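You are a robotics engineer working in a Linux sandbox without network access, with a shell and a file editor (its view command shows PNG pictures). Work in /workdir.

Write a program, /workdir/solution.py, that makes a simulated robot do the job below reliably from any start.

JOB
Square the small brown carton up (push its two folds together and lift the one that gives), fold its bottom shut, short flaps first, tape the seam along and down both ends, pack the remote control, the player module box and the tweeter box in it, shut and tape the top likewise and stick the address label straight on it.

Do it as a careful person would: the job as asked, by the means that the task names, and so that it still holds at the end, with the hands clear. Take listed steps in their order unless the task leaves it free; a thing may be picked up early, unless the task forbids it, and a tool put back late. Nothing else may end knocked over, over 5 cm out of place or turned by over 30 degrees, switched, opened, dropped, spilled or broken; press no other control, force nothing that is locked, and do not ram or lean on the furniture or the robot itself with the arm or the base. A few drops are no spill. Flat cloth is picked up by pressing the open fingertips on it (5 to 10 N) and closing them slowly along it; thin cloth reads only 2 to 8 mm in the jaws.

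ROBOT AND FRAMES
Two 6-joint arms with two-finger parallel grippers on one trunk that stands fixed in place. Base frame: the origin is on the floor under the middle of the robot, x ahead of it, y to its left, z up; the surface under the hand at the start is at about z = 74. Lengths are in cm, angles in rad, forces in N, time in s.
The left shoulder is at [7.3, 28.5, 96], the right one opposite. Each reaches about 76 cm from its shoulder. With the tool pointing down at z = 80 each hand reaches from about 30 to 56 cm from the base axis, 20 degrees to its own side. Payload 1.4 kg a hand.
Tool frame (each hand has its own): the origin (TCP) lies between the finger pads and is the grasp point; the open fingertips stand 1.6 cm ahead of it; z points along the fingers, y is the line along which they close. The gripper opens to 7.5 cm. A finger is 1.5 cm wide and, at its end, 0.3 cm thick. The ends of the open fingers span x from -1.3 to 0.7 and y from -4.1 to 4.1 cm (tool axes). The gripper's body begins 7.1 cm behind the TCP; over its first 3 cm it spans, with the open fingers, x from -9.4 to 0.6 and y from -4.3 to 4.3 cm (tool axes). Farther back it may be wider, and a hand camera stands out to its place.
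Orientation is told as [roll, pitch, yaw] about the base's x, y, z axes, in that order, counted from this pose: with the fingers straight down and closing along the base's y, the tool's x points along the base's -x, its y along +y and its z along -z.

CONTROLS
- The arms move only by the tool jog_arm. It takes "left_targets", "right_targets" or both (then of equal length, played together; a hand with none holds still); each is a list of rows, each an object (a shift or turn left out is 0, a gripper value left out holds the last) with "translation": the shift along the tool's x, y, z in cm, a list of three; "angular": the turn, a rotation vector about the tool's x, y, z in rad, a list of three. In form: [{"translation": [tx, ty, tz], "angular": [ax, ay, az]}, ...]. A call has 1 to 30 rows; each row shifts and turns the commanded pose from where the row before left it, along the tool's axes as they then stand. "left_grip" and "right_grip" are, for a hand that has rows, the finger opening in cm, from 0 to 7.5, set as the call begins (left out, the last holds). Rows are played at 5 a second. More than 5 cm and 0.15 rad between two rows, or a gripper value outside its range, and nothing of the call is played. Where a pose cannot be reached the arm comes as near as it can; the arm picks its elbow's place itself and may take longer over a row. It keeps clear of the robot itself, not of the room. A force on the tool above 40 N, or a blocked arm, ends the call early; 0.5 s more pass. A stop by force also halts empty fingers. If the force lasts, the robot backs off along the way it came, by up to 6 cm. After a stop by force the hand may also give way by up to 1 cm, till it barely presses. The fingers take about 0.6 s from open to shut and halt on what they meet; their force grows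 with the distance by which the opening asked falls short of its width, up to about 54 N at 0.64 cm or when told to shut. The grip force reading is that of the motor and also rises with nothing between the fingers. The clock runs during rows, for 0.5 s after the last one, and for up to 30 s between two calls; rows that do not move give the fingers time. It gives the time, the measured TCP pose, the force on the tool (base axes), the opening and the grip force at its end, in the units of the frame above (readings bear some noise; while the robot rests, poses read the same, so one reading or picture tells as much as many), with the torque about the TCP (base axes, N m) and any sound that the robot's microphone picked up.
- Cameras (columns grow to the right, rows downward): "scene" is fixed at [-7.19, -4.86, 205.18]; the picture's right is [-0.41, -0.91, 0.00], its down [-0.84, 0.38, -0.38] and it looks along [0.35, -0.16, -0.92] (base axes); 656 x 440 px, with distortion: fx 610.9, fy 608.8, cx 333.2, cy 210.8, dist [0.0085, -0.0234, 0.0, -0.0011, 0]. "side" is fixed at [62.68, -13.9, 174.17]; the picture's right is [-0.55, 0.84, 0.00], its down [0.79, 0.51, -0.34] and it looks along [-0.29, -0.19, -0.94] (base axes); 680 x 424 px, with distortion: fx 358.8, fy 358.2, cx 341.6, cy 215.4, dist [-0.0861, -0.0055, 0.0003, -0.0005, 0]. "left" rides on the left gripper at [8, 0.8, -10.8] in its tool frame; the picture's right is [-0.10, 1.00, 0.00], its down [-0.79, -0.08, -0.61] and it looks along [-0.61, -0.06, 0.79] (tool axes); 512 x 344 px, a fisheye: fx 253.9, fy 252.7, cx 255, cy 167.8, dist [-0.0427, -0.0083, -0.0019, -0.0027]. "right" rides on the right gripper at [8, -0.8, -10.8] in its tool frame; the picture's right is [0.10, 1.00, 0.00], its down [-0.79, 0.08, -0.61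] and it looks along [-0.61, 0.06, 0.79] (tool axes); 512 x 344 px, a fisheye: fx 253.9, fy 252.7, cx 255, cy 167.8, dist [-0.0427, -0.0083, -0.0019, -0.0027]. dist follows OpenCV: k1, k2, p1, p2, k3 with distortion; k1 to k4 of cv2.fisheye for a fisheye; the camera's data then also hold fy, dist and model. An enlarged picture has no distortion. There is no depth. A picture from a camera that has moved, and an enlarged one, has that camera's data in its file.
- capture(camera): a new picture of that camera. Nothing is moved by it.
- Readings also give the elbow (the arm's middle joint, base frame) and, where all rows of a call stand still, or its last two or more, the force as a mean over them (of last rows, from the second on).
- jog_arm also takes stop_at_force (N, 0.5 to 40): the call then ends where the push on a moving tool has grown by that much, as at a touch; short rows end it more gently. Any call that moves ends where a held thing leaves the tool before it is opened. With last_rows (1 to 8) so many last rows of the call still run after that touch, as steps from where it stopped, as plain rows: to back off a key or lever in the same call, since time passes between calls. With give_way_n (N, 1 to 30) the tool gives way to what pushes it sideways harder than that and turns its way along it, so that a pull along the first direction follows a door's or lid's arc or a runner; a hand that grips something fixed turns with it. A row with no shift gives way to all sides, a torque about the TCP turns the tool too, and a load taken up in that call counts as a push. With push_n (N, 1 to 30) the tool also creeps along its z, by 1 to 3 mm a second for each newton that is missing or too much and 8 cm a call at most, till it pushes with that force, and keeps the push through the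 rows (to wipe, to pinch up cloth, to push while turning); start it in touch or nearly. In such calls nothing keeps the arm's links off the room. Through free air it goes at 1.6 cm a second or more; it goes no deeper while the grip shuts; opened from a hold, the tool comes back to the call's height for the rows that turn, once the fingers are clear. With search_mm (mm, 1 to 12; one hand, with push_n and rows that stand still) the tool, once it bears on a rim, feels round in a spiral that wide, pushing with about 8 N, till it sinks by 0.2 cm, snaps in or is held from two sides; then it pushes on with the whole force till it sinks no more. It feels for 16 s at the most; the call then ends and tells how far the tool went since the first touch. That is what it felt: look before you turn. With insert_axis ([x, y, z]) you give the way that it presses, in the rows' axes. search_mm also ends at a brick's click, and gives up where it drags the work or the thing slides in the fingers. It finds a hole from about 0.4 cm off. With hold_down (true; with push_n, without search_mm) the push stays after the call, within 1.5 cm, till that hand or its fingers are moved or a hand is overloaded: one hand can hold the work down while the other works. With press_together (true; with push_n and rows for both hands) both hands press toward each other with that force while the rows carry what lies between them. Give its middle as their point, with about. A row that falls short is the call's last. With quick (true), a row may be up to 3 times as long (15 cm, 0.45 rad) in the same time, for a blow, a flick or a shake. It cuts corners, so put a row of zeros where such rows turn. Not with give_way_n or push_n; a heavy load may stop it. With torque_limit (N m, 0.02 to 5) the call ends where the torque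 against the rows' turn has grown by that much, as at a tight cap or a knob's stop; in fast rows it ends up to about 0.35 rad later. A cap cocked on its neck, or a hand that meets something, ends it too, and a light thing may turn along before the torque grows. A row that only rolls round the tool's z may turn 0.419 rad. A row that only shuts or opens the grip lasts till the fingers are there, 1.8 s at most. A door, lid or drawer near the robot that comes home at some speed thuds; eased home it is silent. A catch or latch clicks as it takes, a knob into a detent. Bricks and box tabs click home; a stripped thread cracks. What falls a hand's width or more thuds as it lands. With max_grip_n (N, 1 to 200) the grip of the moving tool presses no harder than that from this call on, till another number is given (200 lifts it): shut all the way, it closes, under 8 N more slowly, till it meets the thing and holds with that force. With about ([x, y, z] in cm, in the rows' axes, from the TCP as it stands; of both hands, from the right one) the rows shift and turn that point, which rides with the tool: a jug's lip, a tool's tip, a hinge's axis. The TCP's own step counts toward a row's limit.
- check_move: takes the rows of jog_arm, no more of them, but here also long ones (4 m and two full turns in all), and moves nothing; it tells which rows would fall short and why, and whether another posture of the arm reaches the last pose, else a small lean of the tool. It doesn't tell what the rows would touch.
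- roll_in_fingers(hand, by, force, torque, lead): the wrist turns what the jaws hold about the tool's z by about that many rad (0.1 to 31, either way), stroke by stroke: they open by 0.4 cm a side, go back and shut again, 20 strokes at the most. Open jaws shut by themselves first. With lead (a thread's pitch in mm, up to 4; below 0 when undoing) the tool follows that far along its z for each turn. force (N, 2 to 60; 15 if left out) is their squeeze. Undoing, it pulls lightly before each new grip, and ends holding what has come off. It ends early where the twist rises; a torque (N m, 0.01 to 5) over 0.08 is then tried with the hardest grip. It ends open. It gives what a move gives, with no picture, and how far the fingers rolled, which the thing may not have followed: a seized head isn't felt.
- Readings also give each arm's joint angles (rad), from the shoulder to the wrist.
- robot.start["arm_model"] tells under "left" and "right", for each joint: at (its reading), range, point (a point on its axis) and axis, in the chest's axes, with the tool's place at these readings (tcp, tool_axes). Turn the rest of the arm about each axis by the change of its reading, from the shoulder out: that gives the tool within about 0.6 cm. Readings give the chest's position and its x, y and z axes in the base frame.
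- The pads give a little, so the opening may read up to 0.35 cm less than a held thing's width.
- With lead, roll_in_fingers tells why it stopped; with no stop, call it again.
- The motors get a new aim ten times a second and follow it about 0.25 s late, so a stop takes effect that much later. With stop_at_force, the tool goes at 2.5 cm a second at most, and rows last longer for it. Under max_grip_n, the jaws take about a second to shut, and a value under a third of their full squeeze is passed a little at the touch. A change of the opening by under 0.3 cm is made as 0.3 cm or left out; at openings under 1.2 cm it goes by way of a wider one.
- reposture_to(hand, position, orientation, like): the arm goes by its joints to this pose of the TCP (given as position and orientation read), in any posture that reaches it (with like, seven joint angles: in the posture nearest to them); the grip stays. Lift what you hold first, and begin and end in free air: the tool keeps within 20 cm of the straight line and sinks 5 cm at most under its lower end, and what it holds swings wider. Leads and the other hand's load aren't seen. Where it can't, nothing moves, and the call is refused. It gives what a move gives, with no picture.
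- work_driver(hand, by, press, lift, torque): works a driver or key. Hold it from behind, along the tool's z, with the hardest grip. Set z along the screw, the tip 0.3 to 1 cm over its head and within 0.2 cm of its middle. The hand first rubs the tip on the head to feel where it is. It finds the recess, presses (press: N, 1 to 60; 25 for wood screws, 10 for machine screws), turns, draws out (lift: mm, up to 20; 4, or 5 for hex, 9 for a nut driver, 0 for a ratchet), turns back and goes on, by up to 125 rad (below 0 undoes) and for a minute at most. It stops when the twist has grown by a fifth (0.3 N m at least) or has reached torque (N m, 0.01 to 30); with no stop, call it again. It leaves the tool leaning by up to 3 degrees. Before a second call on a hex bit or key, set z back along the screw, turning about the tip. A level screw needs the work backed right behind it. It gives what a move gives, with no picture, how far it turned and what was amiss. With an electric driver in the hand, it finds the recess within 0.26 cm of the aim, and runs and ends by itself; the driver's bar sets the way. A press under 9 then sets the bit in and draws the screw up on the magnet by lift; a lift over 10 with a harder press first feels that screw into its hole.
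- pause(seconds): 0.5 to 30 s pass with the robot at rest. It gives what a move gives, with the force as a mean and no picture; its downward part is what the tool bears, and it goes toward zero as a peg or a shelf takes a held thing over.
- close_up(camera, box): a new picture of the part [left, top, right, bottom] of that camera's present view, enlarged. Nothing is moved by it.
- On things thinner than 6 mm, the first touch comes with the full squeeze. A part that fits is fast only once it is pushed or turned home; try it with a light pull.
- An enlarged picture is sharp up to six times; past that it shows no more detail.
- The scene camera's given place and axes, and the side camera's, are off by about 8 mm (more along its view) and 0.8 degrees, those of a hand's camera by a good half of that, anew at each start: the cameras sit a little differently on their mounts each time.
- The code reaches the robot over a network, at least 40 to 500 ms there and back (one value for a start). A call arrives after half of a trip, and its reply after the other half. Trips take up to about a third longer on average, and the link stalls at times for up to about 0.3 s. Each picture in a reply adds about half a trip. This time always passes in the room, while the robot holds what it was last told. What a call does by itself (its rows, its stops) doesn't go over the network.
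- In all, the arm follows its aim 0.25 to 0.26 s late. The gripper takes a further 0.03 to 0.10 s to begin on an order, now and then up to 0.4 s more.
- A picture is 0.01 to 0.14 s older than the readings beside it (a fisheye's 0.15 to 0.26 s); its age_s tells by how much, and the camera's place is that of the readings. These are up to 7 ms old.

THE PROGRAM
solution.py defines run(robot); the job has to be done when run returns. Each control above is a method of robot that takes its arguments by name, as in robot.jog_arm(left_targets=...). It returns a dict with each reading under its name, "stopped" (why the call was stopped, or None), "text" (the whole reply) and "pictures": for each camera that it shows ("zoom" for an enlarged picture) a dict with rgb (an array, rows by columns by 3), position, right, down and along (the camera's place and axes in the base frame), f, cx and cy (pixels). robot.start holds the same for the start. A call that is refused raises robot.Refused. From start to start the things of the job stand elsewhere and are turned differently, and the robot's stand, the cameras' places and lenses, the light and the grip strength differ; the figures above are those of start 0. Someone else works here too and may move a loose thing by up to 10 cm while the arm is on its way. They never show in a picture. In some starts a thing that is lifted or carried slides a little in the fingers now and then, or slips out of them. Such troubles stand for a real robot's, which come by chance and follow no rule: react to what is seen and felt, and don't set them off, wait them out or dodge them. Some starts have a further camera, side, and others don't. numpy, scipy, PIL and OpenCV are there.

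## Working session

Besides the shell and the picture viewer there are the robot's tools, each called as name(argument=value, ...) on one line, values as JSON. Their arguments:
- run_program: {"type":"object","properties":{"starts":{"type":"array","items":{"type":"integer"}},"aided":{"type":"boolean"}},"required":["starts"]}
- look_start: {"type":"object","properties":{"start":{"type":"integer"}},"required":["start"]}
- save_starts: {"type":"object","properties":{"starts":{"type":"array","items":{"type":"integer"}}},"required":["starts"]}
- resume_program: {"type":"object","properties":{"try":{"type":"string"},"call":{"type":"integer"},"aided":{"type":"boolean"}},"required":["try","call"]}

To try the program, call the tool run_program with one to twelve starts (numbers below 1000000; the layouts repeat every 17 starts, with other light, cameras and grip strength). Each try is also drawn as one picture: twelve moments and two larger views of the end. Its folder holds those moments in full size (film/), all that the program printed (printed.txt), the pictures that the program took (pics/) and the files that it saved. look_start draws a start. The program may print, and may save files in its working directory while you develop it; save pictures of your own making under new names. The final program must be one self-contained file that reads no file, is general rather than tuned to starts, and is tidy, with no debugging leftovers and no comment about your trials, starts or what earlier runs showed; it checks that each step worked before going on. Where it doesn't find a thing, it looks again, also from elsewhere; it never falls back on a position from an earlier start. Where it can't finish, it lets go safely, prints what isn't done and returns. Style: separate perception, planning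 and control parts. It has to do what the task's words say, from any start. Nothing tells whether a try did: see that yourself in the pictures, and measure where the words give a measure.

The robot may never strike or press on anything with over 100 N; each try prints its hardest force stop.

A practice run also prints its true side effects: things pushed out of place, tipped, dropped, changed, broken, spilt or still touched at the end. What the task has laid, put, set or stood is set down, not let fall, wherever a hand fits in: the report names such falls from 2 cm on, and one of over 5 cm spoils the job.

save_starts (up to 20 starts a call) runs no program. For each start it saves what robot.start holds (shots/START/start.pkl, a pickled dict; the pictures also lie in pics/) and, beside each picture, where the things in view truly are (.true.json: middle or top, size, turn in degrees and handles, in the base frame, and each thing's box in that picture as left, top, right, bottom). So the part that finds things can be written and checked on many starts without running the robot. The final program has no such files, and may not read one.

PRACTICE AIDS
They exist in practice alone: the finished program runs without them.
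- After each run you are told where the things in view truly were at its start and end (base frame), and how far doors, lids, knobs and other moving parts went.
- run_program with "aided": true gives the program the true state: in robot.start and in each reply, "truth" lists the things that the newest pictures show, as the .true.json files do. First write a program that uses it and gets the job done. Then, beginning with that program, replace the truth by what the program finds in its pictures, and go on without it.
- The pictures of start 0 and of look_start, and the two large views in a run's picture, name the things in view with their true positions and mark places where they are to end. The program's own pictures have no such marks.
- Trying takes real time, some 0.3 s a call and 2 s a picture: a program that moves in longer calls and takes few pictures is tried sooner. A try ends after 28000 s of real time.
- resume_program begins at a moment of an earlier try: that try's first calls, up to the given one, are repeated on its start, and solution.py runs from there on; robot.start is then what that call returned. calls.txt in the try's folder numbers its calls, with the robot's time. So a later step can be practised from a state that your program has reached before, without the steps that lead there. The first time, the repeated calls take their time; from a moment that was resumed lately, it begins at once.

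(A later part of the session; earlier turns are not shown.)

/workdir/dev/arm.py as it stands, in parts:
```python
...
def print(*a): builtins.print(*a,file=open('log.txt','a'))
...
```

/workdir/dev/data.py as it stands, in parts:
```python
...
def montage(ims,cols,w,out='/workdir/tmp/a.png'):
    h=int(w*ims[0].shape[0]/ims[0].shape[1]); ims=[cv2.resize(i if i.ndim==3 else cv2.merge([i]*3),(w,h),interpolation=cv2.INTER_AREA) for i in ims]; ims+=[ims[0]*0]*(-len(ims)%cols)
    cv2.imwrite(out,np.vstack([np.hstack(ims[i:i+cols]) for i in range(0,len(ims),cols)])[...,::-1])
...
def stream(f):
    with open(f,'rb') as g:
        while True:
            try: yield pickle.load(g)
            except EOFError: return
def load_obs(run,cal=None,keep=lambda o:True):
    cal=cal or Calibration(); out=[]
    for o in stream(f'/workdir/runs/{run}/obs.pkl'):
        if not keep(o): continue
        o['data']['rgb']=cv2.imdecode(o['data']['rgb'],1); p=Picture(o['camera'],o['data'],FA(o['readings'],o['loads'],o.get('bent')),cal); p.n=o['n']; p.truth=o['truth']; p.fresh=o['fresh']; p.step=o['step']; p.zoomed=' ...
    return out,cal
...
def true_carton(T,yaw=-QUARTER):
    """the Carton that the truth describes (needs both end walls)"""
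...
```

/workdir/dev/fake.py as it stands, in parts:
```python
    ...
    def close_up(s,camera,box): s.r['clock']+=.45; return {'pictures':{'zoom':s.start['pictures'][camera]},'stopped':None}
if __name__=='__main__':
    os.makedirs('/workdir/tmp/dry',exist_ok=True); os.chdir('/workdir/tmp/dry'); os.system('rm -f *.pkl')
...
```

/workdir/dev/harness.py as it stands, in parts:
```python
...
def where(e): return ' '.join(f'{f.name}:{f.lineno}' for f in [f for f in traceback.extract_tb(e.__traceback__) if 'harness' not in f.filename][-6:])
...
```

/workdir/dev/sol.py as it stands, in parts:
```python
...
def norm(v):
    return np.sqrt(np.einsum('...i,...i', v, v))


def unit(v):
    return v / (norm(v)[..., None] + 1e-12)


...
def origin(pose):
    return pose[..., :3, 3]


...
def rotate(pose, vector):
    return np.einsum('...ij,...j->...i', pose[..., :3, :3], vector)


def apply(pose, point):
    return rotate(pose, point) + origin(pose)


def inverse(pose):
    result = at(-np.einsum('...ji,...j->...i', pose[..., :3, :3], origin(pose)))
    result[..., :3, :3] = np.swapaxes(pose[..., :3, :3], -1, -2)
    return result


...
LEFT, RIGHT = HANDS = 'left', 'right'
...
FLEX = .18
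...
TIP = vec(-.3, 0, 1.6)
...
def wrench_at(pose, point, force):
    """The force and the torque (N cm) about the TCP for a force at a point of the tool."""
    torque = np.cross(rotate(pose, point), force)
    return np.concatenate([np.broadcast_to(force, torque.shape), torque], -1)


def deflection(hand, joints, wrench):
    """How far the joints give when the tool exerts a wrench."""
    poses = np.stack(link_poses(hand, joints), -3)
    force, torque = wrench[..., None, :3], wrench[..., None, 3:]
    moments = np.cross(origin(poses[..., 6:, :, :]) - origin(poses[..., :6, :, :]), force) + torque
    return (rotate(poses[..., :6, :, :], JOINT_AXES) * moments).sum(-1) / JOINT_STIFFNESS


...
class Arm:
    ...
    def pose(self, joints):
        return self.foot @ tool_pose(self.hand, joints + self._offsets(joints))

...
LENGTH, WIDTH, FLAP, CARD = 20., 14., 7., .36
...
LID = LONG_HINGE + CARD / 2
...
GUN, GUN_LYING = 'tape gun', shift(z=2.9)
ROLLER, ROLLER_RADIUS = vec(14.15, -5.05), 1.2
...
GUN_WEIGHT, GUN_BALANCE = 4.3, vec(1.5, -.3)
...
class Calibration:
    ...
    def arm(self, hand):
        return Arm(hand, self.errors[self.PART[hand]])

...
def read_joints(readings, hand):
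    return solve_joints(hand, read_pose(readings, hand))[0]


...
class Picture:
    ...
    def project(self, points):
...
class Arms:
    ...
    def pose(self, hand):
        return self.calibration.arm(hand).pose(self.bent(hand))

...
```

View /workdir/tmp/a.png

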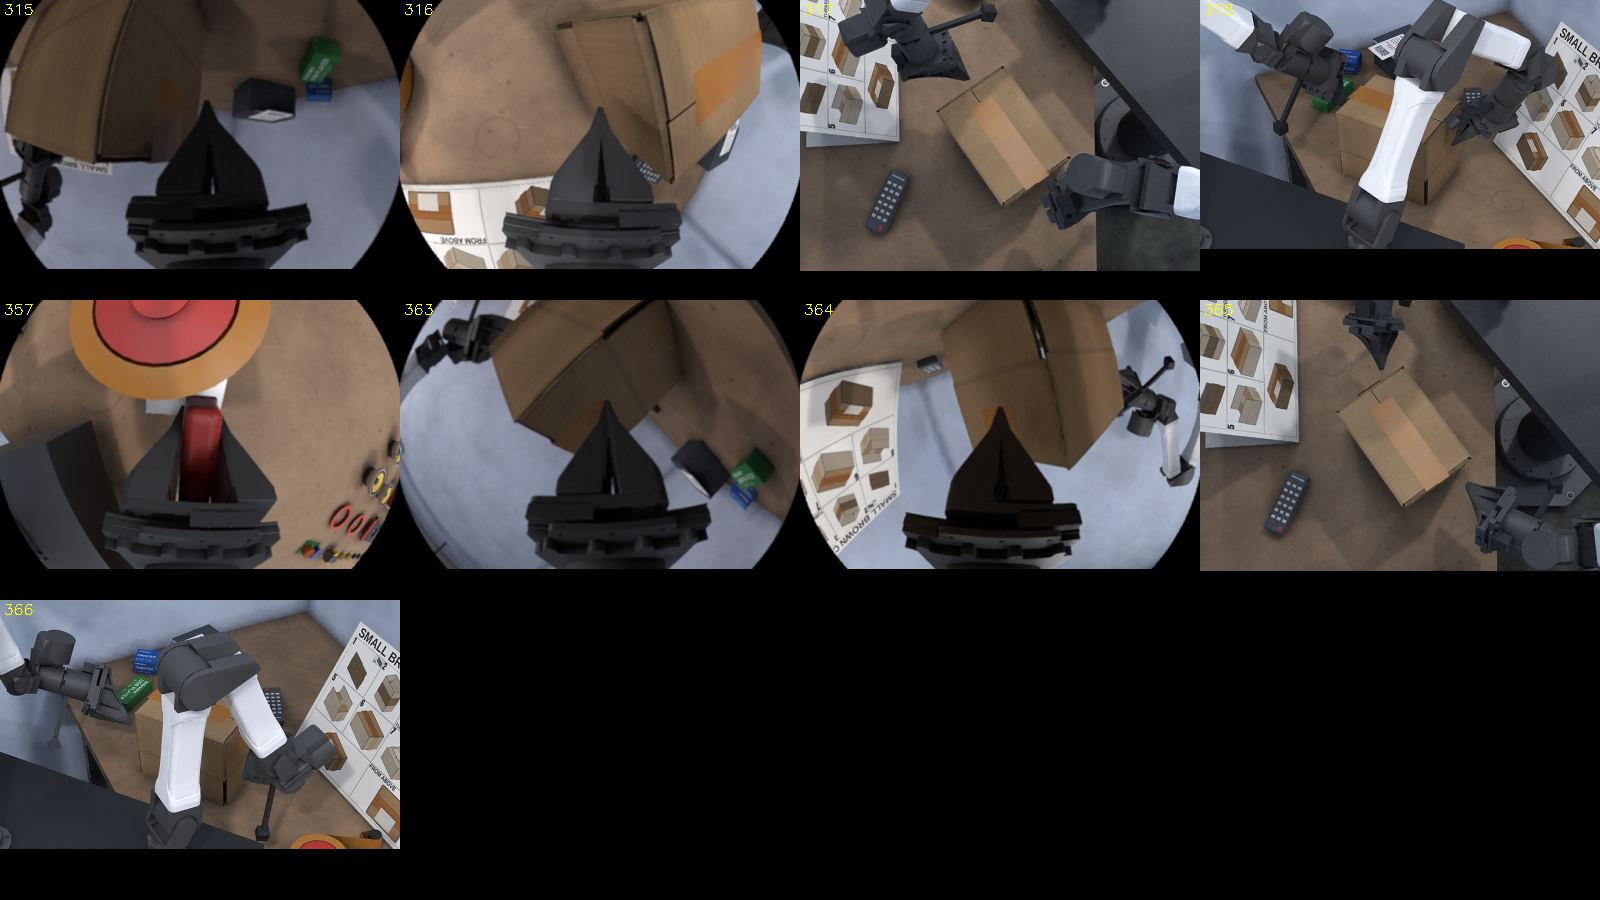

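```bash
cd /workdir; cat src/c1_pictures.py src/c4_eyes.py src/c5_things.py
```

```text
# =============================================================================
# Perception: cameras and their calibration
# =============================================================================

class Calibration:
    """What has been learnt of the errors of the joint readings and of the cameras' places.

    An arm's own errors are followed by the shift and turn of its camera; a fixed camera has only those.
    Every sighting of a thing starts from the surveyed errors, and tunes them to the arms' present postures.
    """
    ARM_DOUBT = [.007, .006, .007, .07, .04, .045, .4, .3, .3, .25, .004, .004, .32, .32, .32, .006, .006, .006]
    CAMERA_DOUBT = [.8, .8, 1.1, .012, .012, .012]
    DOUBT = np.array(2 * ARM_DOUBT + 2 * CAMERA_DOUBT)
    PART = {LEFT: slice(0, 18), RIGHT: slice(18, 36), 'scene': slice(36, 42), 'side': slice(42, 48)}
    LENS = vec(8, 0, -10.8)

    def __init__(self, errors=None):
        self.errors = self.surveyed = np.zeros(len(self.DOUBT)) if errors is None else errors
        self.certainty = np.diag(self.DOUBT ** -2)
        self.table_colours = {}

    def arm(self, hand):
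        return Arm(hand, self.errors[self.PART[hand]])

    def camera_pose(self, picture):
        errors = self.errors[self.PART[picture.camera]]
        if picture.camera not in HANDS:
            return at(origin(picture.given)) @ twist(errors) @ attitude(picture.given)
        tool = self.arm(picture.camera).pose(picture.joints[picture.camera])
        return tool @ at(self.LENS) @ twist(errors[-6:]) @ at(-self.LENS) @ picture.given


def read_pose(readings, hand):
    pose = at(readings[hand + '_position'])
    pose[:3, :3] = Rotation.from_euler('xyz', readings[hand + '_orientation']).as_matrix()
    return pose @ posture()


def read_joints(readings, hand):
    return solve_joints(hand, read_pose(readings, hand))[0]


def log_colours(rgb):
    """The warmth, yellowness and lightness of each pixel, as logarithms."""
    red, green, blue = cv2.split(np.log(cv2.GaussianBlur(np.float32(rgb), (0, 0), .8) + 4))
    return cv2.merge([red - blue, green - .7 * blue - .3 * red, (red + green + blue) / 3])


def table_colour(colours):
    """The table is the commonest brown, or the paler of two, since card is a step warmer and yellower."""
    counts = np.histogram2d(*colours[::3, :2].T, (span(.2, .8, .01), span(0, .25, .01)))[0]
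    counts = ndimage.gaussian_filter(counts, (2.5, 1))
    warmth, yellowness = peak(counts[:-10, :-6] + .9 * counts[10:, 6:])
    alike = np.all(np.abs(colours[:, :2] - [.205 + warmth / 100, .005 + yellowness / 100]) < [.06, .025], 1)
    return np.median(colours[alike], 0) if alike.any() else np.float32([.43, .09, 4.6])


def peak(values):
    return np.unravel_index(np.argmax(values), values.shape)


# The least and the greatest warmth, yellowness and lightness, counted from the table's.
COLOURS = {'table': ((-.14, -.045, -1), (.1, .03, .7)),
           'card': ((-.03, .03, -1.3), (.26, .13, .8)),
           'brown': ((-.14, -.045, -1.3), (.26, .13, .8)),
           'tape': ((.24, .04, -1.3), (1.5, .5, 1)),
           'white': ((-.52, -.15, .3), (-.22, -.02, 2)),
           'dark': ((-.7, -.2, -2), (-.28, -.04, .1)),
           'grey': ((-.58, -.18, -1), (-.25, -.04, .45)),
           'green': ((-.9, .08, -1.5), (-.15, .9, .8)),
           'blue': ((-2.5, -.7, -1.5), (-.85, -.15, .5)),
           'red': ((.03, -.7, -1.2), (1.8, -.14, .8))}
# How much colder card looks the deeper it is in the shade.
SHADE = np.float32([.08, .035, 0])


def likeness(colours, kind):
    """From 0 to 1: how well colours fit a kind."""
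    low, high = np.float32(COLOURS[kind])
    if kind == 'card':
        colours = colours - SHADE * np.minimum(colours[..., 2:], 0)
    return np.clip((np.minimum(colours - low, high - colours) / np.float32([.08, .03, .2])).min(-1) + .5, 0, 1)


class Picture:
    """A picture with its camera, and with the state that the arms were in."""

    def __init__(self, camera, data, arms, calibration):
        self.camera = camera
        self.rgb = data['rgb']
        self.focal = np.array([data['f'], data.get('fy', data['f'])])
        self.centre = np.array([data['cx'], data['cy']])
        self.fisheye = data.get('model') == 'fisheye'
        self.distortion = np.array(data.get('dist', np.zeros(5)))
        self.joints = {hand: arms.bent(hand) for hand in HANDS}
        self.openings = {hand: arms.opening(hand) for hand in HANDS}
        self.loads = {hand: arms.load_balls(hand) for hand in HANDS}
        self.given = at(data['position'])
        self.given[:3, :3] = Rotation.from_matrix(np.transpose([data['right'], data['down'], data['along']])).as_matrix()
        if camera in HANDS:
            self.given = inverse(read_pose(arms.readings, camera)) @ self.given
        self.valid = self._lit_area()
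        self.place(calibration)
        self.colours = log_colours(self.rgb)
        if camera not in calibration.table_colours:
            calibration.table_colours[camera] = table_colour(self.colours[self.valid > 0])
        self.colours -= calibration.table_colours[camera]

    def place(self, calibration, shake=np.zeros(6)):
        self.pose = calibration.camera_pose(self) @ twist(shake)
        balls = np.concatenate([calibration.arm(hand).balls(self.joints[hand], self.openings[hand], self.loads.get(hand))
                                + [0, 0, 0, .3 if hand == self.camera else .9] for hand in HANDS])
        self.balls = balls[norm(balls[:, :3] - origin(self.pose)) > balls[:, 3] + 2]

    def _lit_area(self):
        """The pixels that are not in the black rim of a fisheye."""
        valid = np.zeros(self.rgb.shape[:2], np.uint8)
        lit = cv2.blur(self.rgb.max(2), (5, 5)) > (16 if self.fisheye else -1)
        if lit.any():
            cv2.fillConvexPoly(valid, cv2.convexHull(cv2.findNonZero(lit.astype(np.uint8))), 1)
        return cv2.erode(valid, np.ones((11, 11)), borderValue=0)

    def project(self, points):
        x, y, z = np.moveaxis((points - origin(self.pose)) @ self.pose[:3, :3], -1, 0)
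        k = self.distortion
        if self.fisheye:
            radius = np.sqrt(x * x + y * y) + 1e-9
            angle = np.arctan2(radius, z)
            square = np.minimum(angle * angle, 2)
            scale = angle * (1 + square * (k[0] + square * (k[1] + square * (k[2] + square * k[3])))) / radius
            plane = x * scale, y * scale
        else:
            x, y = x / np.maximum(z, 1e-3), y / np.maximum(z, 1e-3)
            square = np.minimum(x * x + y * y, 2.5)
            scale = 1 + square * (k[0] + square * (k[1] + square * k[4])) + np.clip(2 * (k[2] * y + k[3] * x), -.1, .1)
            plane = x * scale + k[3] * square, y * scale + k[2] * square
        return np.stack(plane, -1) * self.focal + self.centre

    def shows(self, points, obstacles=Boxes()):
        """Which points are in the picture and not hidden by the robot or the obstacles."""
        shown = pick(self.valid, self.project(points)) > 0
        eye, points = origin(self.pose), points[shown]
        centres, radii = np.float32(self.balls[:, :3] - eye), np.float32(self.balls[:, 3])
        along = np.float32(unit(points - eye)) @ centres.T
        behind_arm = (along > np.sqrt(norm(centres) ** 2 - radii ** 2)) & (along < np.float32(norm(points - eye))[:, None])
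        shown[shown] = ~behind_arm.any(1) & ~(obstacles + TRUNK).hide(eye, points)
        return shown


def pick(image, pixels):
    """The nearest pixels' values; outside the image, those of its border."""
    columns = np.clip(pixels[..., 0] + .5, 0, image.shape[1] - 1).astype(np.int32)
    return image[np.clip(pixels[..., 1] + .5, 0, image.shape[0] - 1).astype(np.int32), columns]


# =============================================================================
# Perception: taking pictures, and what is known of the room
# =============================================================================

GAZE = unit(vec(-.41, 0, .91))


class Eyes:
    def __init__(self, robot, arms, calibration):
        self.robot, self.arms, self.calibration = robot, arms, calibration
        self.first = {camera: self._picture(camera, data) for camera, data in robot.start['pictures'].items()}
        self.fixed = [camera for camera in self.first if camera not in HANDS]

    def take(self, *cameras):
        time.sleep(.25)
        return [self._picture(camera, self.robot.capture(camera=camera)['pictures'][camera]) for camera in cameras]

    def zoom(self, point, radius):
        """Enlarged pictures of what the fixed cameras see around a point."""
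        pictures = []
        for camera in self.fixed:
            whole = self.first[camera]
            half = radius * whole.focal / norm(point - origin(whole.pose))
            box = np.clip(whole.project(point) + [-half, half], 0, whole.valid.shape[::-1]).astype(int)
            if np.min(box[1] - box[0]) >= 20:
                pictures.append(self._picture(camera, self.robot.close_up(camera=camera, box=box.ravel().tolist())['pictures']['zoom']))
        return pictures

    def watch(self, point, radius):
        """Pictures of a point from the hands' cameras that face it, and from the fixed ones."""
        facing = [hand for hand in HANDS if unit(apply(inverse(self.arms.pose(hand)), point) - Calibration.LENS) @ GAZE > .55]
        return self.take(*facing) + self.zoom(point, radius)

    def _picture(self, camera, data):
        return Picture(camera, data, self.arms, self.calibration)


class World:
    """Where the things were last seen, and which of them are in a hand."""

    def __init__(self):
        self.table = self.depth = self.carton = None
        self.places, self.held, self.clutter = {}, set(), Boxes()

    def place(self, name):
        return self.carton.foot if name == 'carton' else self.places[name]

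    def walls(self):
        return Boxes(self.table @ at([[-10, 0, 50], [0, self.depth + 10, 50]]), [[20, 400, 200], [400, 20, 200]])

    def inset(self, points):
        """How far points are from the table's edges, negative beyond them."""
        along, deep, _ = np.moveaxis(apply(inverse(self.table), points), -1, 0)
        return np.minimum(along, np.minimum(deep, self.depth - deep))

    def obstacles(self, *without):
        boxes = self.walls() + self.clutter
        if self.carton and 'carton' not in without:
            boxes += self.carton.boxes()
        for name, place in self.places.items():
            if name not in without and name not in self.held:
                boxes += bulk(name, place)
        return boxes


# =============================================================================
# Perception: recognising the things
# =============================================================================

def gun_shape(pose):
    """The red parts of the gun: its hub and its handle."""
    hub = Boxes(pose @ at(HUB) @ turn(Z, np.arange(6) * np.pi / 6), [[2 * HUB_RADIUS, 1.9, .1]] * 6)
    return hub + Boxes(pose @ shift(-8.95, HANDLE_Y, -.55), [12.9, HANDLE_WIDTH, 2.8])


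# For each thing: its pattern, its colour, and its boxes of that colour as a function of its place.
LOOKS = {'leaflet': (LEAFLET_PATTERN, 'white', lambda foot: standing(foot @ turn(X, -LEAFLET_LEAN), LEAFLET)),
         GUN: (GUN_PATTERN, 'red', lambda foot: gun_shape(foot @ GUN_LYING)),
         'label': (LABEL_PATTERN, 'white', lambda foot: standing(foot @ shift(z=LABEL_Z), LABEL)),
         **{name: (goods_pattern(name), colour, partial(standing, size=size)) for name, (size, colour) in GOODS.items()}}
ALL_YAWS = np.arange(48) * np.pi / 24


def find_table(world, pictures):
    """Find the table with the walls along it, and roughly the leaflet that stands at its back."""
    world.table, world.depth = Overview(pictures).table()
    along, deep, _ = np.moveaxis(apply(inverse(world.table), MAP), -1, 0)
    place, score = Overview(pictures).match(LEAFLET_PATTERN, heading(world.table) + span(-.25, .25, .05),
                                            (deep > 25) & (deep < 56) & (along > 20))
    if score > .15:
        world.places['leaflet'] = on_table(*place)
        world.table, world.depth = Overview(pictures, bulk('leaflet', world.places['leaflet'])).table()


def find_clutter(world, pictures):
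    """Boxes over whatever else lies on the table."""
    obstacles = world.obstacles()
    odd = (Overview(pictures, obstacles).evidence('brown', 1) < -.4) & (world.inset(MAP) > 4) & ((obstacles + TRUNK).gap(MAP) > 8)
    cells = [(MAP[rows, columns][0, 0], MAP[rows, columns][-1, -1])
             for rows, columns in ndimage.find_objects(ndimage.label(ndimage.binary_opening(odd, np.ones((2, 2))))[0])]
    return Boxes([at((low + high) / 2 + 2 * Z) for low, high in cells], [high - low + [2, 2, 4] for low, high in cells])


def search(world, name, pictures):
    """Where on the table a thing is likeliest, or None."""
    obstacles = world.obstacles(name)
    free = (world.inset(MAP) > 1) & (obstacles.gap(MAP + Z) > 1)
    if name != 'carton':
        pattern, yaws = LOOKS[name][0], ALL_YAWS
    elif world.carton.shear < .2:
        pattern, yaws = FLAT_PATTERN, heading(world.table) + span(-1.2, 1.2, .05)
    else:
        height = round(world.carton.height)
        pattern = [('card', height, patch(LENGTH, WIDTH), 1), ('card', height, rim(LENGTH + 8, WIDTH + 12), -.5)]
        yaws = world.carton.yaw + span(-.4, .4, .2)
    place, score = Overview(pictures, obstacles).match(pattern, yaws, free)
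    return on_table(*place) if score > .2 else None


def recognise(world, name, guess, pictures, calibration, doubt=1.3):
    """Fit a thing's outline near a guessed place, and note where it is. Tells whether it was there."""
    if name == 'carton':
        carton, estimate = fit_carton(world, world.carton.placed(guess), pictures, calibration, doubt)
        if estimate.support > .4:
            world.carton, calibration.errors = carton, estimate.errors
        return estimate.support > .4
    _, colour, shape = LOOKS[name]
    estimate = fit(Model(lambda *place: shape(on_table(*place)), colour), pictures,
                   Estimate.guess(calibration, planar(guess), [doubt, doubt, doubt / 9]), world.obstacles(name))
    if estimate.support > .35:
        world.places[name], calibration.errors = on_table(*estimate.values), estimate.errors
    return estimate.support > .35


def fit_carton(world, carton, pictures, calibration, doubt=1.3):
    """The carton as the pictures show it, near what is expected, and the estimate of its place, shear and flaps."""
    def varied(x, y, yaw, shear, *flaps):
        return replace(carton, x=x, y=y, yaw=yaw, shear=shear, flaps=flaps)

    flat = carton.shear < .1
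    doubts = [doubt, doubt, doubt / 14, .005 if flat else .02 if max(carton.flaps) > 1.4 else .1]
    doubts += [.003 if flat else .015 + .12 * abs(np.sin(2 * angle)) for angle in carton.flaps]
    prior = Estimate.guess(calibration, [*planar(carton.foot), carton.shear, *carton.flaps], doubts)
    estimate = fit(Model(lambda *values: varied(*values).boxes(), 'card', 0 if flat else .3), pictures, prior, world.obstacles('carton'))
    return varied(*estimate.values), estimate


def calibrate(world, calibration, pictures):
    """Learn the errors of arms and cameras from many views of the flat carton. Tells whether enough of them agree."""
    model = Model(lambda x, y, yaw: Carton(x, y, yaw, shear=FLAT).boxes(), 'card')
    obstacles, agreeing = world.obstacles('carton'), []
    prior = estimate = Estimate.guess(calibration, planar(world.carton.foot), [2, 2, .1])
    for picture in pictures:
        better = fit(model, [picture], estimate, obstacles)
        if better.support > .4:
            estimate = better
            agreeing.append(picture)
    if any(sum(picture.camera == hand for picture in agreeing) < .7 * sum(picture.camera == hand for picture in pictures) for hand in HANDS):
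        return False
    estimate = fit(model, agreeing, prior, obstacles, estimate.mean)
    calibration.errors = calibration.surveyed = estimate.errors
    calibration.certainty = leading(estimate.certainty, ERRORS)
    world.carton = Carton(*estimate.values, shear=FLAT)
    return True


def fit_held(name, held, picture, calibration):
    """Where a thing has slid to between the jaws, as the pose of its foot in the tool's frame."""
    tool = Calibration(calibration.surveyed).arm(picture.camera).pose(picture.joints[picture.camera])
    _, colour, shape = LOOKS[name]

    def slid(x, z, angle):
        return shift(x, 0, z) @ turn(Y, angle) @ held

    picture.loads = {}
    near, far = (fit(Model(lambda *slip: shape(tool @ slid(*slip)), colour), [picture], Estimate.guess(calibration, np.zeros(3), doubt))
                 for doubt in ([.4, .4, .06], [2, 2.5, .2]))
    best = far if far.support > near.support + .15 else near
    return slid(*best.values) if best.support > .4 else held
```

```bash
cd /workdir; cat > dev/roller.py <<'E'
"""roller.py run a b: the roller in the carton's frame, by the arm model"""
import sys; sys.path.insert(0,'/workdir/dev')
from data import *
np.set_printoptions(precision=1)
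run,a,b=sys.argv[1],int(sys.argv[2]),int(sys.argv[3])
fits=[f for f in stream(f'/workdir/runs/{run}/fits.pkl') if f[0]<=a]; c,cal=fits[-1][7],fits[-1][6]
held=[h for h in stream(f'/workdir/runs/{run}/held.pkl') if h[0]<=a][-1][-1]
T=dict(stream(f'/workdir/runs/{run}/truth.pkl')); I=inverse(c.top); R=apply(held@GUN_LYING,ROLLER)
heard={int(l.split()[0]):l.split('heard:')[1].strip() for l in open(f'/workdir/runs/{run}/log.txt') if 'heard' in l}
for n,step,cmd,aims,r,loads,hs in stream(f'/workdir/runs/{run}/hist.pkl'):
    if a<=n<=b and RIGHT in hs:
        q=read_joints(r,RIGHT); A=aims[RIGHT]; W=A.wrench+wrench_at(A.pose,apply(held@GUN_LYING,GUN_BALANCE),GUN_WEIGHT*Z); P=cal.arm(RIGHT).pose(q-FLEX*deflection(RIGHT,q,W))
        t=T.get(n,{}).get('red tape gun'); e=rotate(I,np.array(t['centre'])-origin(P@held@GUN_LYING)) if t else ''
        cc=apply(I,(np.array(T[n]['C right wall']['centre'])+T[n]['C left wall']['centre'])/2) if 'C right wall' in T.get(n,{}) and 'C left wall' in T[n] else ''
        print(n,getattr(A,'name','')[:5],'aim',apply(I@A.pose,R),'is',apply(I@P,R),'gun err',e,'carton',cc,heard.get(n,''))
E
python3 dev/roller.py 062_start13 347 353; grep -n "heard\|held" runs/059_start13/log.txt; ls runs/059_start13/; grep -B1 -A1 "snap" runs/04[0-4]_start12/log.txt runs/039_start12/log.txt 2>/dev/null| cut -c1-220 | head -40
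```

```text
347 ready aim [14.6  0.  -6. ] is [14.5 -0.2 -6.4] gun err [-0.2  0.3  0.4] carton [ 0.   0.  -4.9] 
348 touch aim [11.6  0.  -6. ] is [12.4 -0.2 -6.3] gun err [-0.6  0.3  0.4] carton [ 0.  -0.  -4.9] 
349 climb aim [7.5 0.  2.3] is [6.5 0.2 2.3] gun err [-0.4  0.2  0.4] carton [-0.  -0.  -4.9] rip
350 press aim [4.  0.  1.2] is [3.4 1.1 2. ] gun err [-0.2 -0.4 -0.7] carton [-0.  -0.  -4.9] snap, rip, rip
352 roll aim [-4.   0.   1.2] is [-5.5  1.1  2. ] gun err [-0.3 -0.3 -0.8] carton [-0.  -0.  -4.9] rip, rip
353 cut aim [-4.5  0.  11. ] is [-4.4  0.1 10.8] gun err [-0.4 -0.1  0.2] carton  snap
6:234 held [0.3 0 -0.4] [0.1 -1.7 0.3] [-0 0.2 0.2]
8:243 held [-0.4 -0 -0.2] [-0.2 -1.9 0.5] [-0.2 -0.1 -0.3]
11:249 TEXT heard: rip
17:254 TEXT heard: rip
19:255 TEXT heard: rip
21:260 TEXT heard: rip, rip
23:264 TEXT heard: snap
calls.txt
film
film.png
fits.pkl
hist.pkl
log.txt
obs.pkl
pics
printed.txt
solution.py
state_end.pkl
state_look.pkl
state_pre.pkl
state_tape.pkl
truth.pkl
runs/040_start12/log.txt-250 -65 [43.  12.5 86. ] -114 90 Kt=8 rol [10.2  3.5 -1.7] dc [ 0.7  0.  -0.3] tilt 90 F [13. -2.  3.] [] 
runs/040_start12/log.txt:251 TEXT heard: snap
runs/040_start12/log.txt-252 -75 [43.  12.6 86. ] -114 90 Kt=7 rol [11.2  4.4 -4.6] dc [ 0.8 -0.1 -0.1] tilt 90 F [-3. -0.  2.] [] 
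--
runs/042_start12/log.txt-MARK  call 262 t 436.7
runs/042_start12/log.txt:264 TEXT heard: snap, rip
runs/042_start12/log.txt-265 second [44.3  1.  85.9] -103 90  rol [ 7.7 -0.8  1.1] dc [ 0.2 -0.6  0.2] tilt 91 F [-3.  0.  7.] [] 
--
runs/044_start12/log.txt--4 8
runs/044_start12/log.txt:277 TEXT heard: snap
runs/044_start12/log.txt--4 11
--
runs/039_start12/log.txt-222 1.0 [42.5 -2.7 85.9] -101 90  rol [ 7.7 -0.2  1.2] dc [ 0.1 -0.5  0.3] tilt 93 F [ 1. -0. -2.] [] 
runs/039_start12/log.txt:223 TEXT heard: snap
runs/039_start12/log.txt-224 1.57 [42.5 -2.7 85.9] -101 90  rol [12.8 -1.6 -2. ] dc [ 0.2 -0.4  0.3] tilt 88 F [-0. -1. -4.] [] 
```

```bash
cd /workdir; cut -c1-130 runs/059_start13/log.txt | sed -n 8,26p; echo; cut -c1-110 runs/039_start12/log.txt | tail -16; echo; grep -v "^-" runs/041_start12/log.txt | sed 's/\[4[0-9. -]*\] //; s/dc.*F/F/' | cut -c1-90 | tail -40; echo; sed 's/\[4[0-9. -]*\] //; s/dc.*F/F/' runs/042_start12/log.txt | cut -c1-90| tail -32
```

```text
243 held [-0.4 -0 -0.2] [-0.2 -1.9 0.5] [-0.2 -0.1 -0.3]
244 ready [39.5 -18.2 11.9] y-96 r90 Kb90 Fb90 Lb90 Rb90 r [0 -0.2 -0.3]
245 touch [39.5 -18.2 11.9] y-97 r90 Kb90 Fb89 Lb90 Rb90 r [0.3 -0.1 -0.2] l [0.4 -1 1.1]
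249 TEXT heard: rip
249 [39.5 -18.2 11.9] y-97 r90 Kb90 Fb89 Lb90 Rb90 r [0.3 -0.1 0.1] l [0.3 -1 1.1]
250 [39.5 -18.2 11.9] y-96 r90 Kb90 Fb90 Lb90 Rb90 r [0.1 0.1 -0.1] l [0.2 -0.9 1.1]
251 [39.5 -18.2 11.9] y-96 r90 Kb90 Fb90 Lb90 Rb90 r [-0.9 0.5 1.4] l [0.2 -0.9 1.1]
252 [39.5 -18.2 11.9] y-96 r90 Kb90 Fb90 Lb90 Rb90 r [-0.7 0.3 0.6] l [0.2 -0.9 1.1]
253 climb [39.5 -18.2 11.9] y-96 r90 Kb90 Fb90 Lb90 Rb90 r [-0.7 0.1 0.2] l [0.2 -0.9 1.1]
254 TEXT heard: rip
254 [39.7 -18.2 11.9] y-97 r90 Kb90 Fb90 Ft-3 Lb90 Rb90 r [-0.8 0.1 0.9]
255 TEXT heard: rip
255 press [39.7 -18.2 11.9] y-97 r90 Kb90 Fb90 Ft-3 Lb90 Rb90 r [-0.4 0.3 1.1]
260 TEXT heard: rip, rip
260 roll [39.4 -18.1 11.9] y-97 r90 Kb90 Fb90 Lb90 Rb90 r [-0.7 0.4 1]
264 TEXT heard: snap
264 cut Kb90 Fb90 Lb90 Rb90 r [0 0.1 -0]
270 set_down Kb90 Fb90 Lb90 Rb90 r [0.2 0.1 0.5]
271 grip Kb90 Fb90 Lb90 Rb90 r [0.4 0.1 0.5]

212 press [42.5 -2.7 85.9] -101 90  rol [10.4  0.3 -4.1] dc [ 0.5 -0.3  0.3] tilt 93 F [ 5. -1. -6.] [] 
MARK  call 212 t 355.9
213 TEXT heard: rip
214 -3 [42.5 -2.7 85.9] -101 90  rol [10.4  0.3 -2.8] dc [ 0.5 -0.3  0.2] tilt 93 F [ 4.  0. -6.] [] 
215 TEXT heard: rip
216 -1.5 [42.5 -2.7 85.9] -101 90  rol [10.4  0.3 -1.4] dc [ 0.5 -0.4  0.2] tilt 93 F [ 4. -0. -6.] [] 
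217 TEXT heard: rip
218 0 [42.5 -2.7 85.9] -101 90  rol [8.2 0.8 1.5] dc [-1.3 -0.6  0.4] tilt 96 F [ 1.  0. -6.] [] 
220 0.5 [42.5 -2.7 85.9] -101 90  rol [ 6.3 -0.4  1.3] dc [ 0.3 -0.4  0.2] tilt 94 F [ 6. -2. -7.] [] 
222 1.0 [42.5 -2.7 85.9] -101 90  rol [ 7.7 -0.2  1.2] dc [ 0.1 -0.5  0.3] tilt 93 F [ 1. -0. -2.] [] 
223 TEXT heard: snap
224 1.57 [42.5 -2.7 85.9] -101 90  rol [12.8 -1.6 -2. ] dc [ 0.2 -0.4  0.3] tilt 88 F [-0. -1. -4.] [] 
227 8 [42.5 -2.7 85.9] -101 90  rol [10.9 -1.7 -2.4] dc [ 0.2 -0.3  0.2] tilt 88 F [ 2. -0. -5.] [] 
229 5 [42.5 -2.7 85.9] -101 90  rol [10.6 -1.9 -2.8] dc [ 0.4 -0.3  0.2] tilt 88 F [ 5. -1. -4.] [] 
231 3 [42.5 -2.7 85.9] -101 90  rol [10.6 -2.  -3.1] dc [ 0.4 -0.3  0.2] tilt 88 F [11. -1. -8.] [] 
MARK  call 234 t 380.2

213 TEXT heard: rip, rip
214 up -101 90  rol [10.4  0.3 -1.7] F [ 4. -0. -6.] [] 
216 over -101 90  rol [6.3 0.4 2.6] F [ 3. -2. -8.] [] 
218 2 -101 90  rol [6.8 0.1 1.2] F [-0.  0. -2.] [] 
219 TEXT heard: rip
220 5 -101 90  rol [ 6.6 -0.   1.1] F [ 1. -1.  1.] [] 
222 8 -101 90  rol [6.7 0.  1.1] F [ 2. -0.  2.] [] 
224 12 -101 90  rol [6.7 0.  1.1] F [0. 0. 6.] [] 
225 TEXT heard: rip
226 u4 -101 90  rol [4.6 0.1 1.1] F [ 4. -0.  7.] [] 
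MARK  call 227 t 377.6
230 left away -101 90 Kt=6 rol [4.6 0.1 1.1] F [ 4. -1.  8.] [] 
231 TEXT heard: rip
232 (4, -70) -100 90 Kt=6 rol [3.6 0.2 1.1] F [ 4. -1.  7.] [] 
233 TEXT heard: rip
234 (2, -70) -100 90 Kt=6 rol [2.2 0.2 1.1] F [ 5. -2.  7.] [] 
236 (2, -55) -101 90 Kt=6 rol [1.7 0.3 0.9] F [1. 0. 9.] [] 
237 TEXT heard: rip
238 (0, -55) -101 90 Kt=6 rol [0.1 0.3 1. ] F [ 7. -1.  7.] [] 
240 (0, -40) -100 90  rol [-0.4  0.4  0.8] F [ 5. -1.  7.] [] 
241 TEXT heard: rip
242 (-2, -40) -100 90  rol [-2.2  0.4  0.8] F [ 6. -1.  7.] [] 
MARK  call 243 t 403.9
245 2.5 -101 90  rol [-2.1  0.4  1.9] F [-3.  0. -5.] [] 
248 4 -101 90  rol [-2.   0.3  3.2] F [ 1. -0. -6.] [] 
251 6 -101 90  rol [-1.9  0.3  5.4] F [-12.   4.  -3.] [] 
254 9 -101 90  rol [-1.9  0.3  8.5] F [ 3. -0. -8.] [] 

-90 r m0.40 q[ 2.  -0.5  1.1  0. ] plate19 tab26
-120 r m0.55 q[ 2.5 -0.7  1.   0.5] plate16 tab23
-140 r m0.27 q[ 2.8 -1.   0.8  0.9] plate12 tab21
-155 r m0.11 q[ 2.9 -1.4  0.8  1.1] plate7 tab18
245 -90 -100 90  rol [-1.8  0.2  1.3] F [-3.  0.  4.] [] 
MARK  call 245 t 410.6
247 -110 -100 90  rol [-1.7  0.4  1.2] F [-2.  1.  4.] [] 
249 -125 -100 90 Kt=6 rol [-1.2  0.6  1.2] F [-0. -1.  7.] [] 
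251 -135 -100 90 Kt=6 rol [-1.3  0.6  1.5] F [-1.  1.  5.] [] 
253 -143 -99 90 Kt=10 Ft=-6 rol [-1.2  1.1  3.2] F [ 1. -2. 10.] [] 
255 -150 -98 91 Kt=12 rol [-0.8  1.3  4.5] F [ 2. -2. 10.] [] 
258 on -98 90  rol [-2.4  1.3  5.4] F [ 4. -0.  2.] [] 
260 up -98 90  rol [-2.1 -0.4  4.8] F [-0. -0. -7.] [] 
MARK  call 262 t 436.7
264 TEXT heard: snap, rip
265 second -103 90  rol [ 7.7 -0.8  1.1] F [-3.  0.  7.] [] 
266 TEXT heard: rip
267 0 -103 90  rol [ 4.  -1.   1.2] F [ 5. -1.  2.] [] 
268 TEXT heard: rip
269 -3 -103 90  rol [ 1.  -1.2  1.2] F [ 3. -0.  4.] [] 
270 TEXT heard: rip
271 -6 -103 90  rol [-2.  -1.4  1.3] F [ 8. -2.  2.] [] 
272 TEXT heard: rip
273 -8 -103 90  rol [-4.2 -1.5  1.3] F [ 3. -1.  4.] [] 
MARK  call 275 t 457.9
```

```bash
cd /workdir; cat > dev/unwrap.py <<'E'
"""unwrap.py run mouth calls... : wall-top-wall of the upper (0) or lower (1) mouth, 1 cm ticks"""
import sys; sys.path.insert(0,'/workdir/dev')
from data import *
def unwrap(run,mouth,ns,k=12):
    fits=list(stream(f'/workdir/runs/{run}/fits.pkl')); ims=[]
    for n in ns:
        near=min(abs(f[0]-n) for f in fits); f=max([f for f in fits if n in f[2]] or [f for f in fits if abs(f[0]-n)==near],key=lambda f:f[8]); c,cal=f[7],f[6]
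        for p in load_obs(run,cal,lambda o:o['n']==n)[0]:
            s,v=np.meshgrid(np.arange(-19*k,19*k)/k,np.arange(6*k,-6*k,-1)/k); e=LENGTH/2+CARD
            P=np.stack([np.clip(s,-e,e),v,(LID-np.maximum(abs(s)-e,0))*(1-2*mouth)],-1); N=np.where((abs(s)>e)[...,None],np.sign(s)[...,None]*X,(1-2*mouth)*Z)
            W=apply(c.middle,P); px=np.float32(p.project(W)); im=cv2.remap(p.rgb,px[...,0],px[...,1],cv2.INTER_LINEAR)
            im[(rotate(c.middle,N)*unit(origin(p.pose)-W)).sum(-1)<.1]=0
            im=np.uint8(np.clip(im*1.5,0,255))
            for d in range(0,9):
                for sg in(-1,1): x=int((19+sg*(e+d))*k); im[:(25 if d==0 else 8),x]=255
            cv2.putText(im,f'{n} {p.camera}',(190,14),0,.5,(255,255,0),1); ims.append(im)
    return ims
if __name__=='__main__':
    ims=[]
    for a in sys.argv[2:]:
        m,a=(1,a[1:]) if a[0]=='b' else (0,a)
        ims+=unwrap(sys.argv[1],m,range(int(a.split('-')[0]),int(a.split('-')[-1])+1))
    montage(ims,3,456)
E
python3 dev/unwrap.py 062_start13 315-318 363-366 b392 b394 b458 b467
```

```text
(no output)
```

View /workdir/tmp/a.png

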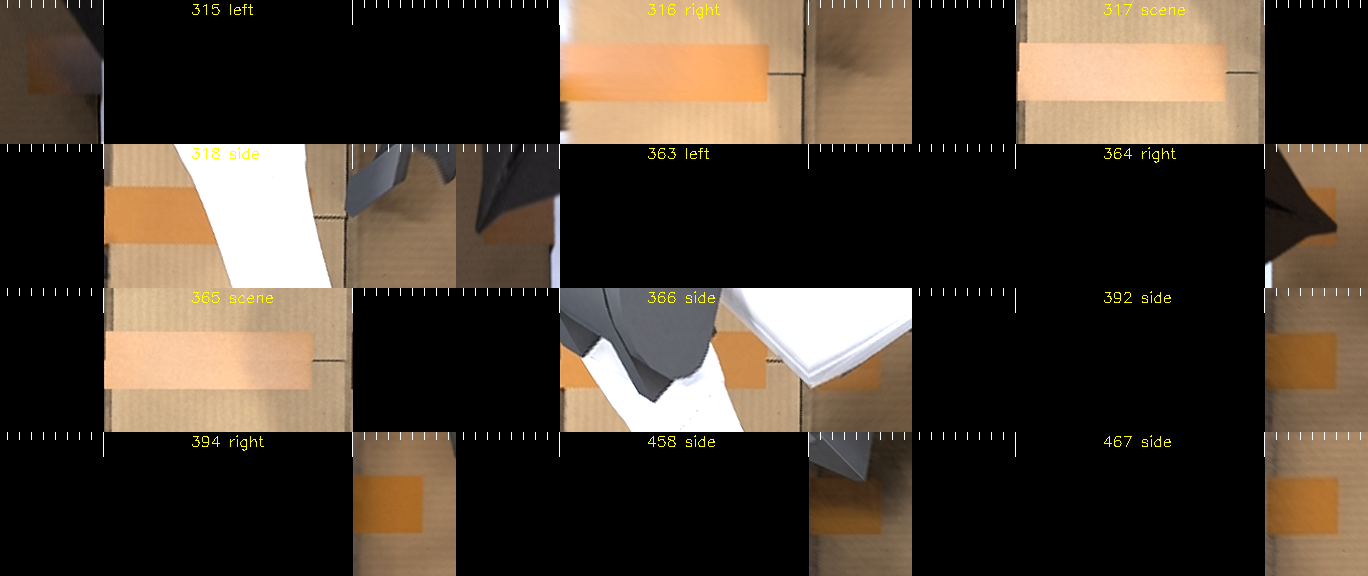

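```bash
cd /workdir; cat > dev/trace.py <<'E'
"""trace.py run a b: true carton and fingertips (in the frame of the carton's top at call a) after each move"""
import sys; sys.path.insert(0,'/workdir/dev')
from data import *
run,a,b=sys.argv[1],int(sys.argv[2]),int(sys.argv[3])
fits=[f for f in stream(f'/workdir/runs/{run}/fits.pkl')]; f=([f for f in fits if f[0]<=a] or fits[:1])[-1]; cal=f[6]; yaw=f[7].yaw
T=dict(stream(f'/workdir/runs/{run}/truth.pkl')); S={}; I=None; v=lambda x,p=1:'['+' '.join(f'{y:.{p}f}' for y in x)+']'; last=''
for n,step,cmd,aims,r,loads,hs in stream(f'/workdir/runs/{run}/hist.pkl'):
    S.update(T.get(n,{})); fresh='C right wall' in T.get(n,{}) and 'C left wall' in T[n]
    if n>b: break
    if n<a or 'C left wall' not in S or 'C right wall' not in S: continue
    c=true_carton(S,yaw)
    if I is None: I=inverse(c.top if c.upright else c.foot); y0=c.yaw; print('carton',v([c.x,c.y,np.degrees(c.yaw)]))
    z=abs(np.array(S['C right wall']['axis'])[2]); tilt=np.degrees(np.arccos(min(z/norm(np.array(S['C right wall']['axis'])),1))) if c.upright else 0
    s=f"{v(apply(I,origin(c.foot))[:2])} {np.degrees(c.yaw-y0):.0f} s{np.degrees(c.shear):.0f}{f' T{tilt:.0f}' if tilt>2 else ''} {v(np.degrees(c.flaps[:4]),0)}" if fresh else '?'
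    print(n,getattr(aims[hs[-1]],'name','')[:5],s if s!=last else '"',*[h[0]+v(apply(I@cal.arm(h).pose(read_joints(r,h)-FLEX*deflection(h,read_joints(r,h),aims[h].wrench)),TIP))+(f'{norm(aims[h].wrench[:3]):.0f}N' if aims[h].wrench.any() else '') for h in hs]); last=s
E
python3 dev/trace.py 062_start13 645 678
```

```text
carton [38.3 -18.2 -95.4]
649  [0.0 0.0] 0 s91 [90 90 90 90] l[-13.2 -0.9 -0.2] r[13.2 -0.6 -0.5]
654 lower [0.6 0.0] 0 s91 [90 90 90 90] l[-10.8 -0.9 -2.9] r[10.5 -0.8 -2.9]
655  [2.6 -0.3] 2 s91 [90 90 90 90] l[-8.8 -1.5 -2.8]4N r[8.2 -1.3 -2.4]4N
656  [2.7 -0.3] 2 s91 [90 90 90 90] l[-8.3 -1.3 -3.7]2N r[7.5 -1.4 -3.1]2N
657  [3.1 -0.0] 2 s91 [90 90 90 90] l[-7.6 -1.1 -5.1]1N r[6.7 -1.1 -4.3]1N
658  [4.0 0.0] 2 s91 [90 90 90 90] l[-6.5 -1.2 -6.8]1N r[5.9 -1.1 -6.0]1N
659  [4.1 0.0] 2 s91 [90 90 90 90] l[-6.3 -1.2 -9.1]1N r[5.2 -1.1 -7.8]1N
660 ease " l[-7.0 -2.0 -9.7]3N r[5.3 -1.1 -7.6]3N
661 leave " r[7.9 -0.7 -2.1]
666 ready [6.4 0.2] 4 s91 [90 90 90 90] r[7.6 -0.3 -2.3]
667 fold " r[4.2 -0.3 -7.6]6N
668 leave " l[-8.9 -1.0 -2.8]
669  " l[-7.4 -7.6 0.1]
674 ready " l[-5.5 -7.7 -0.2]
675 reach [7.4 2.1] 14 s91 [90 90 90 90] l[-1.4 -7.2 -3.2]
676 reach [7.4 2.2] 14 s91 [90 90 90 90] l[-0.6 -7.4 -2.7]
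677 start " l[-1.5 -4.5 -6.0]4N
678 leave " r[4.1 -1.4 2.0]
```

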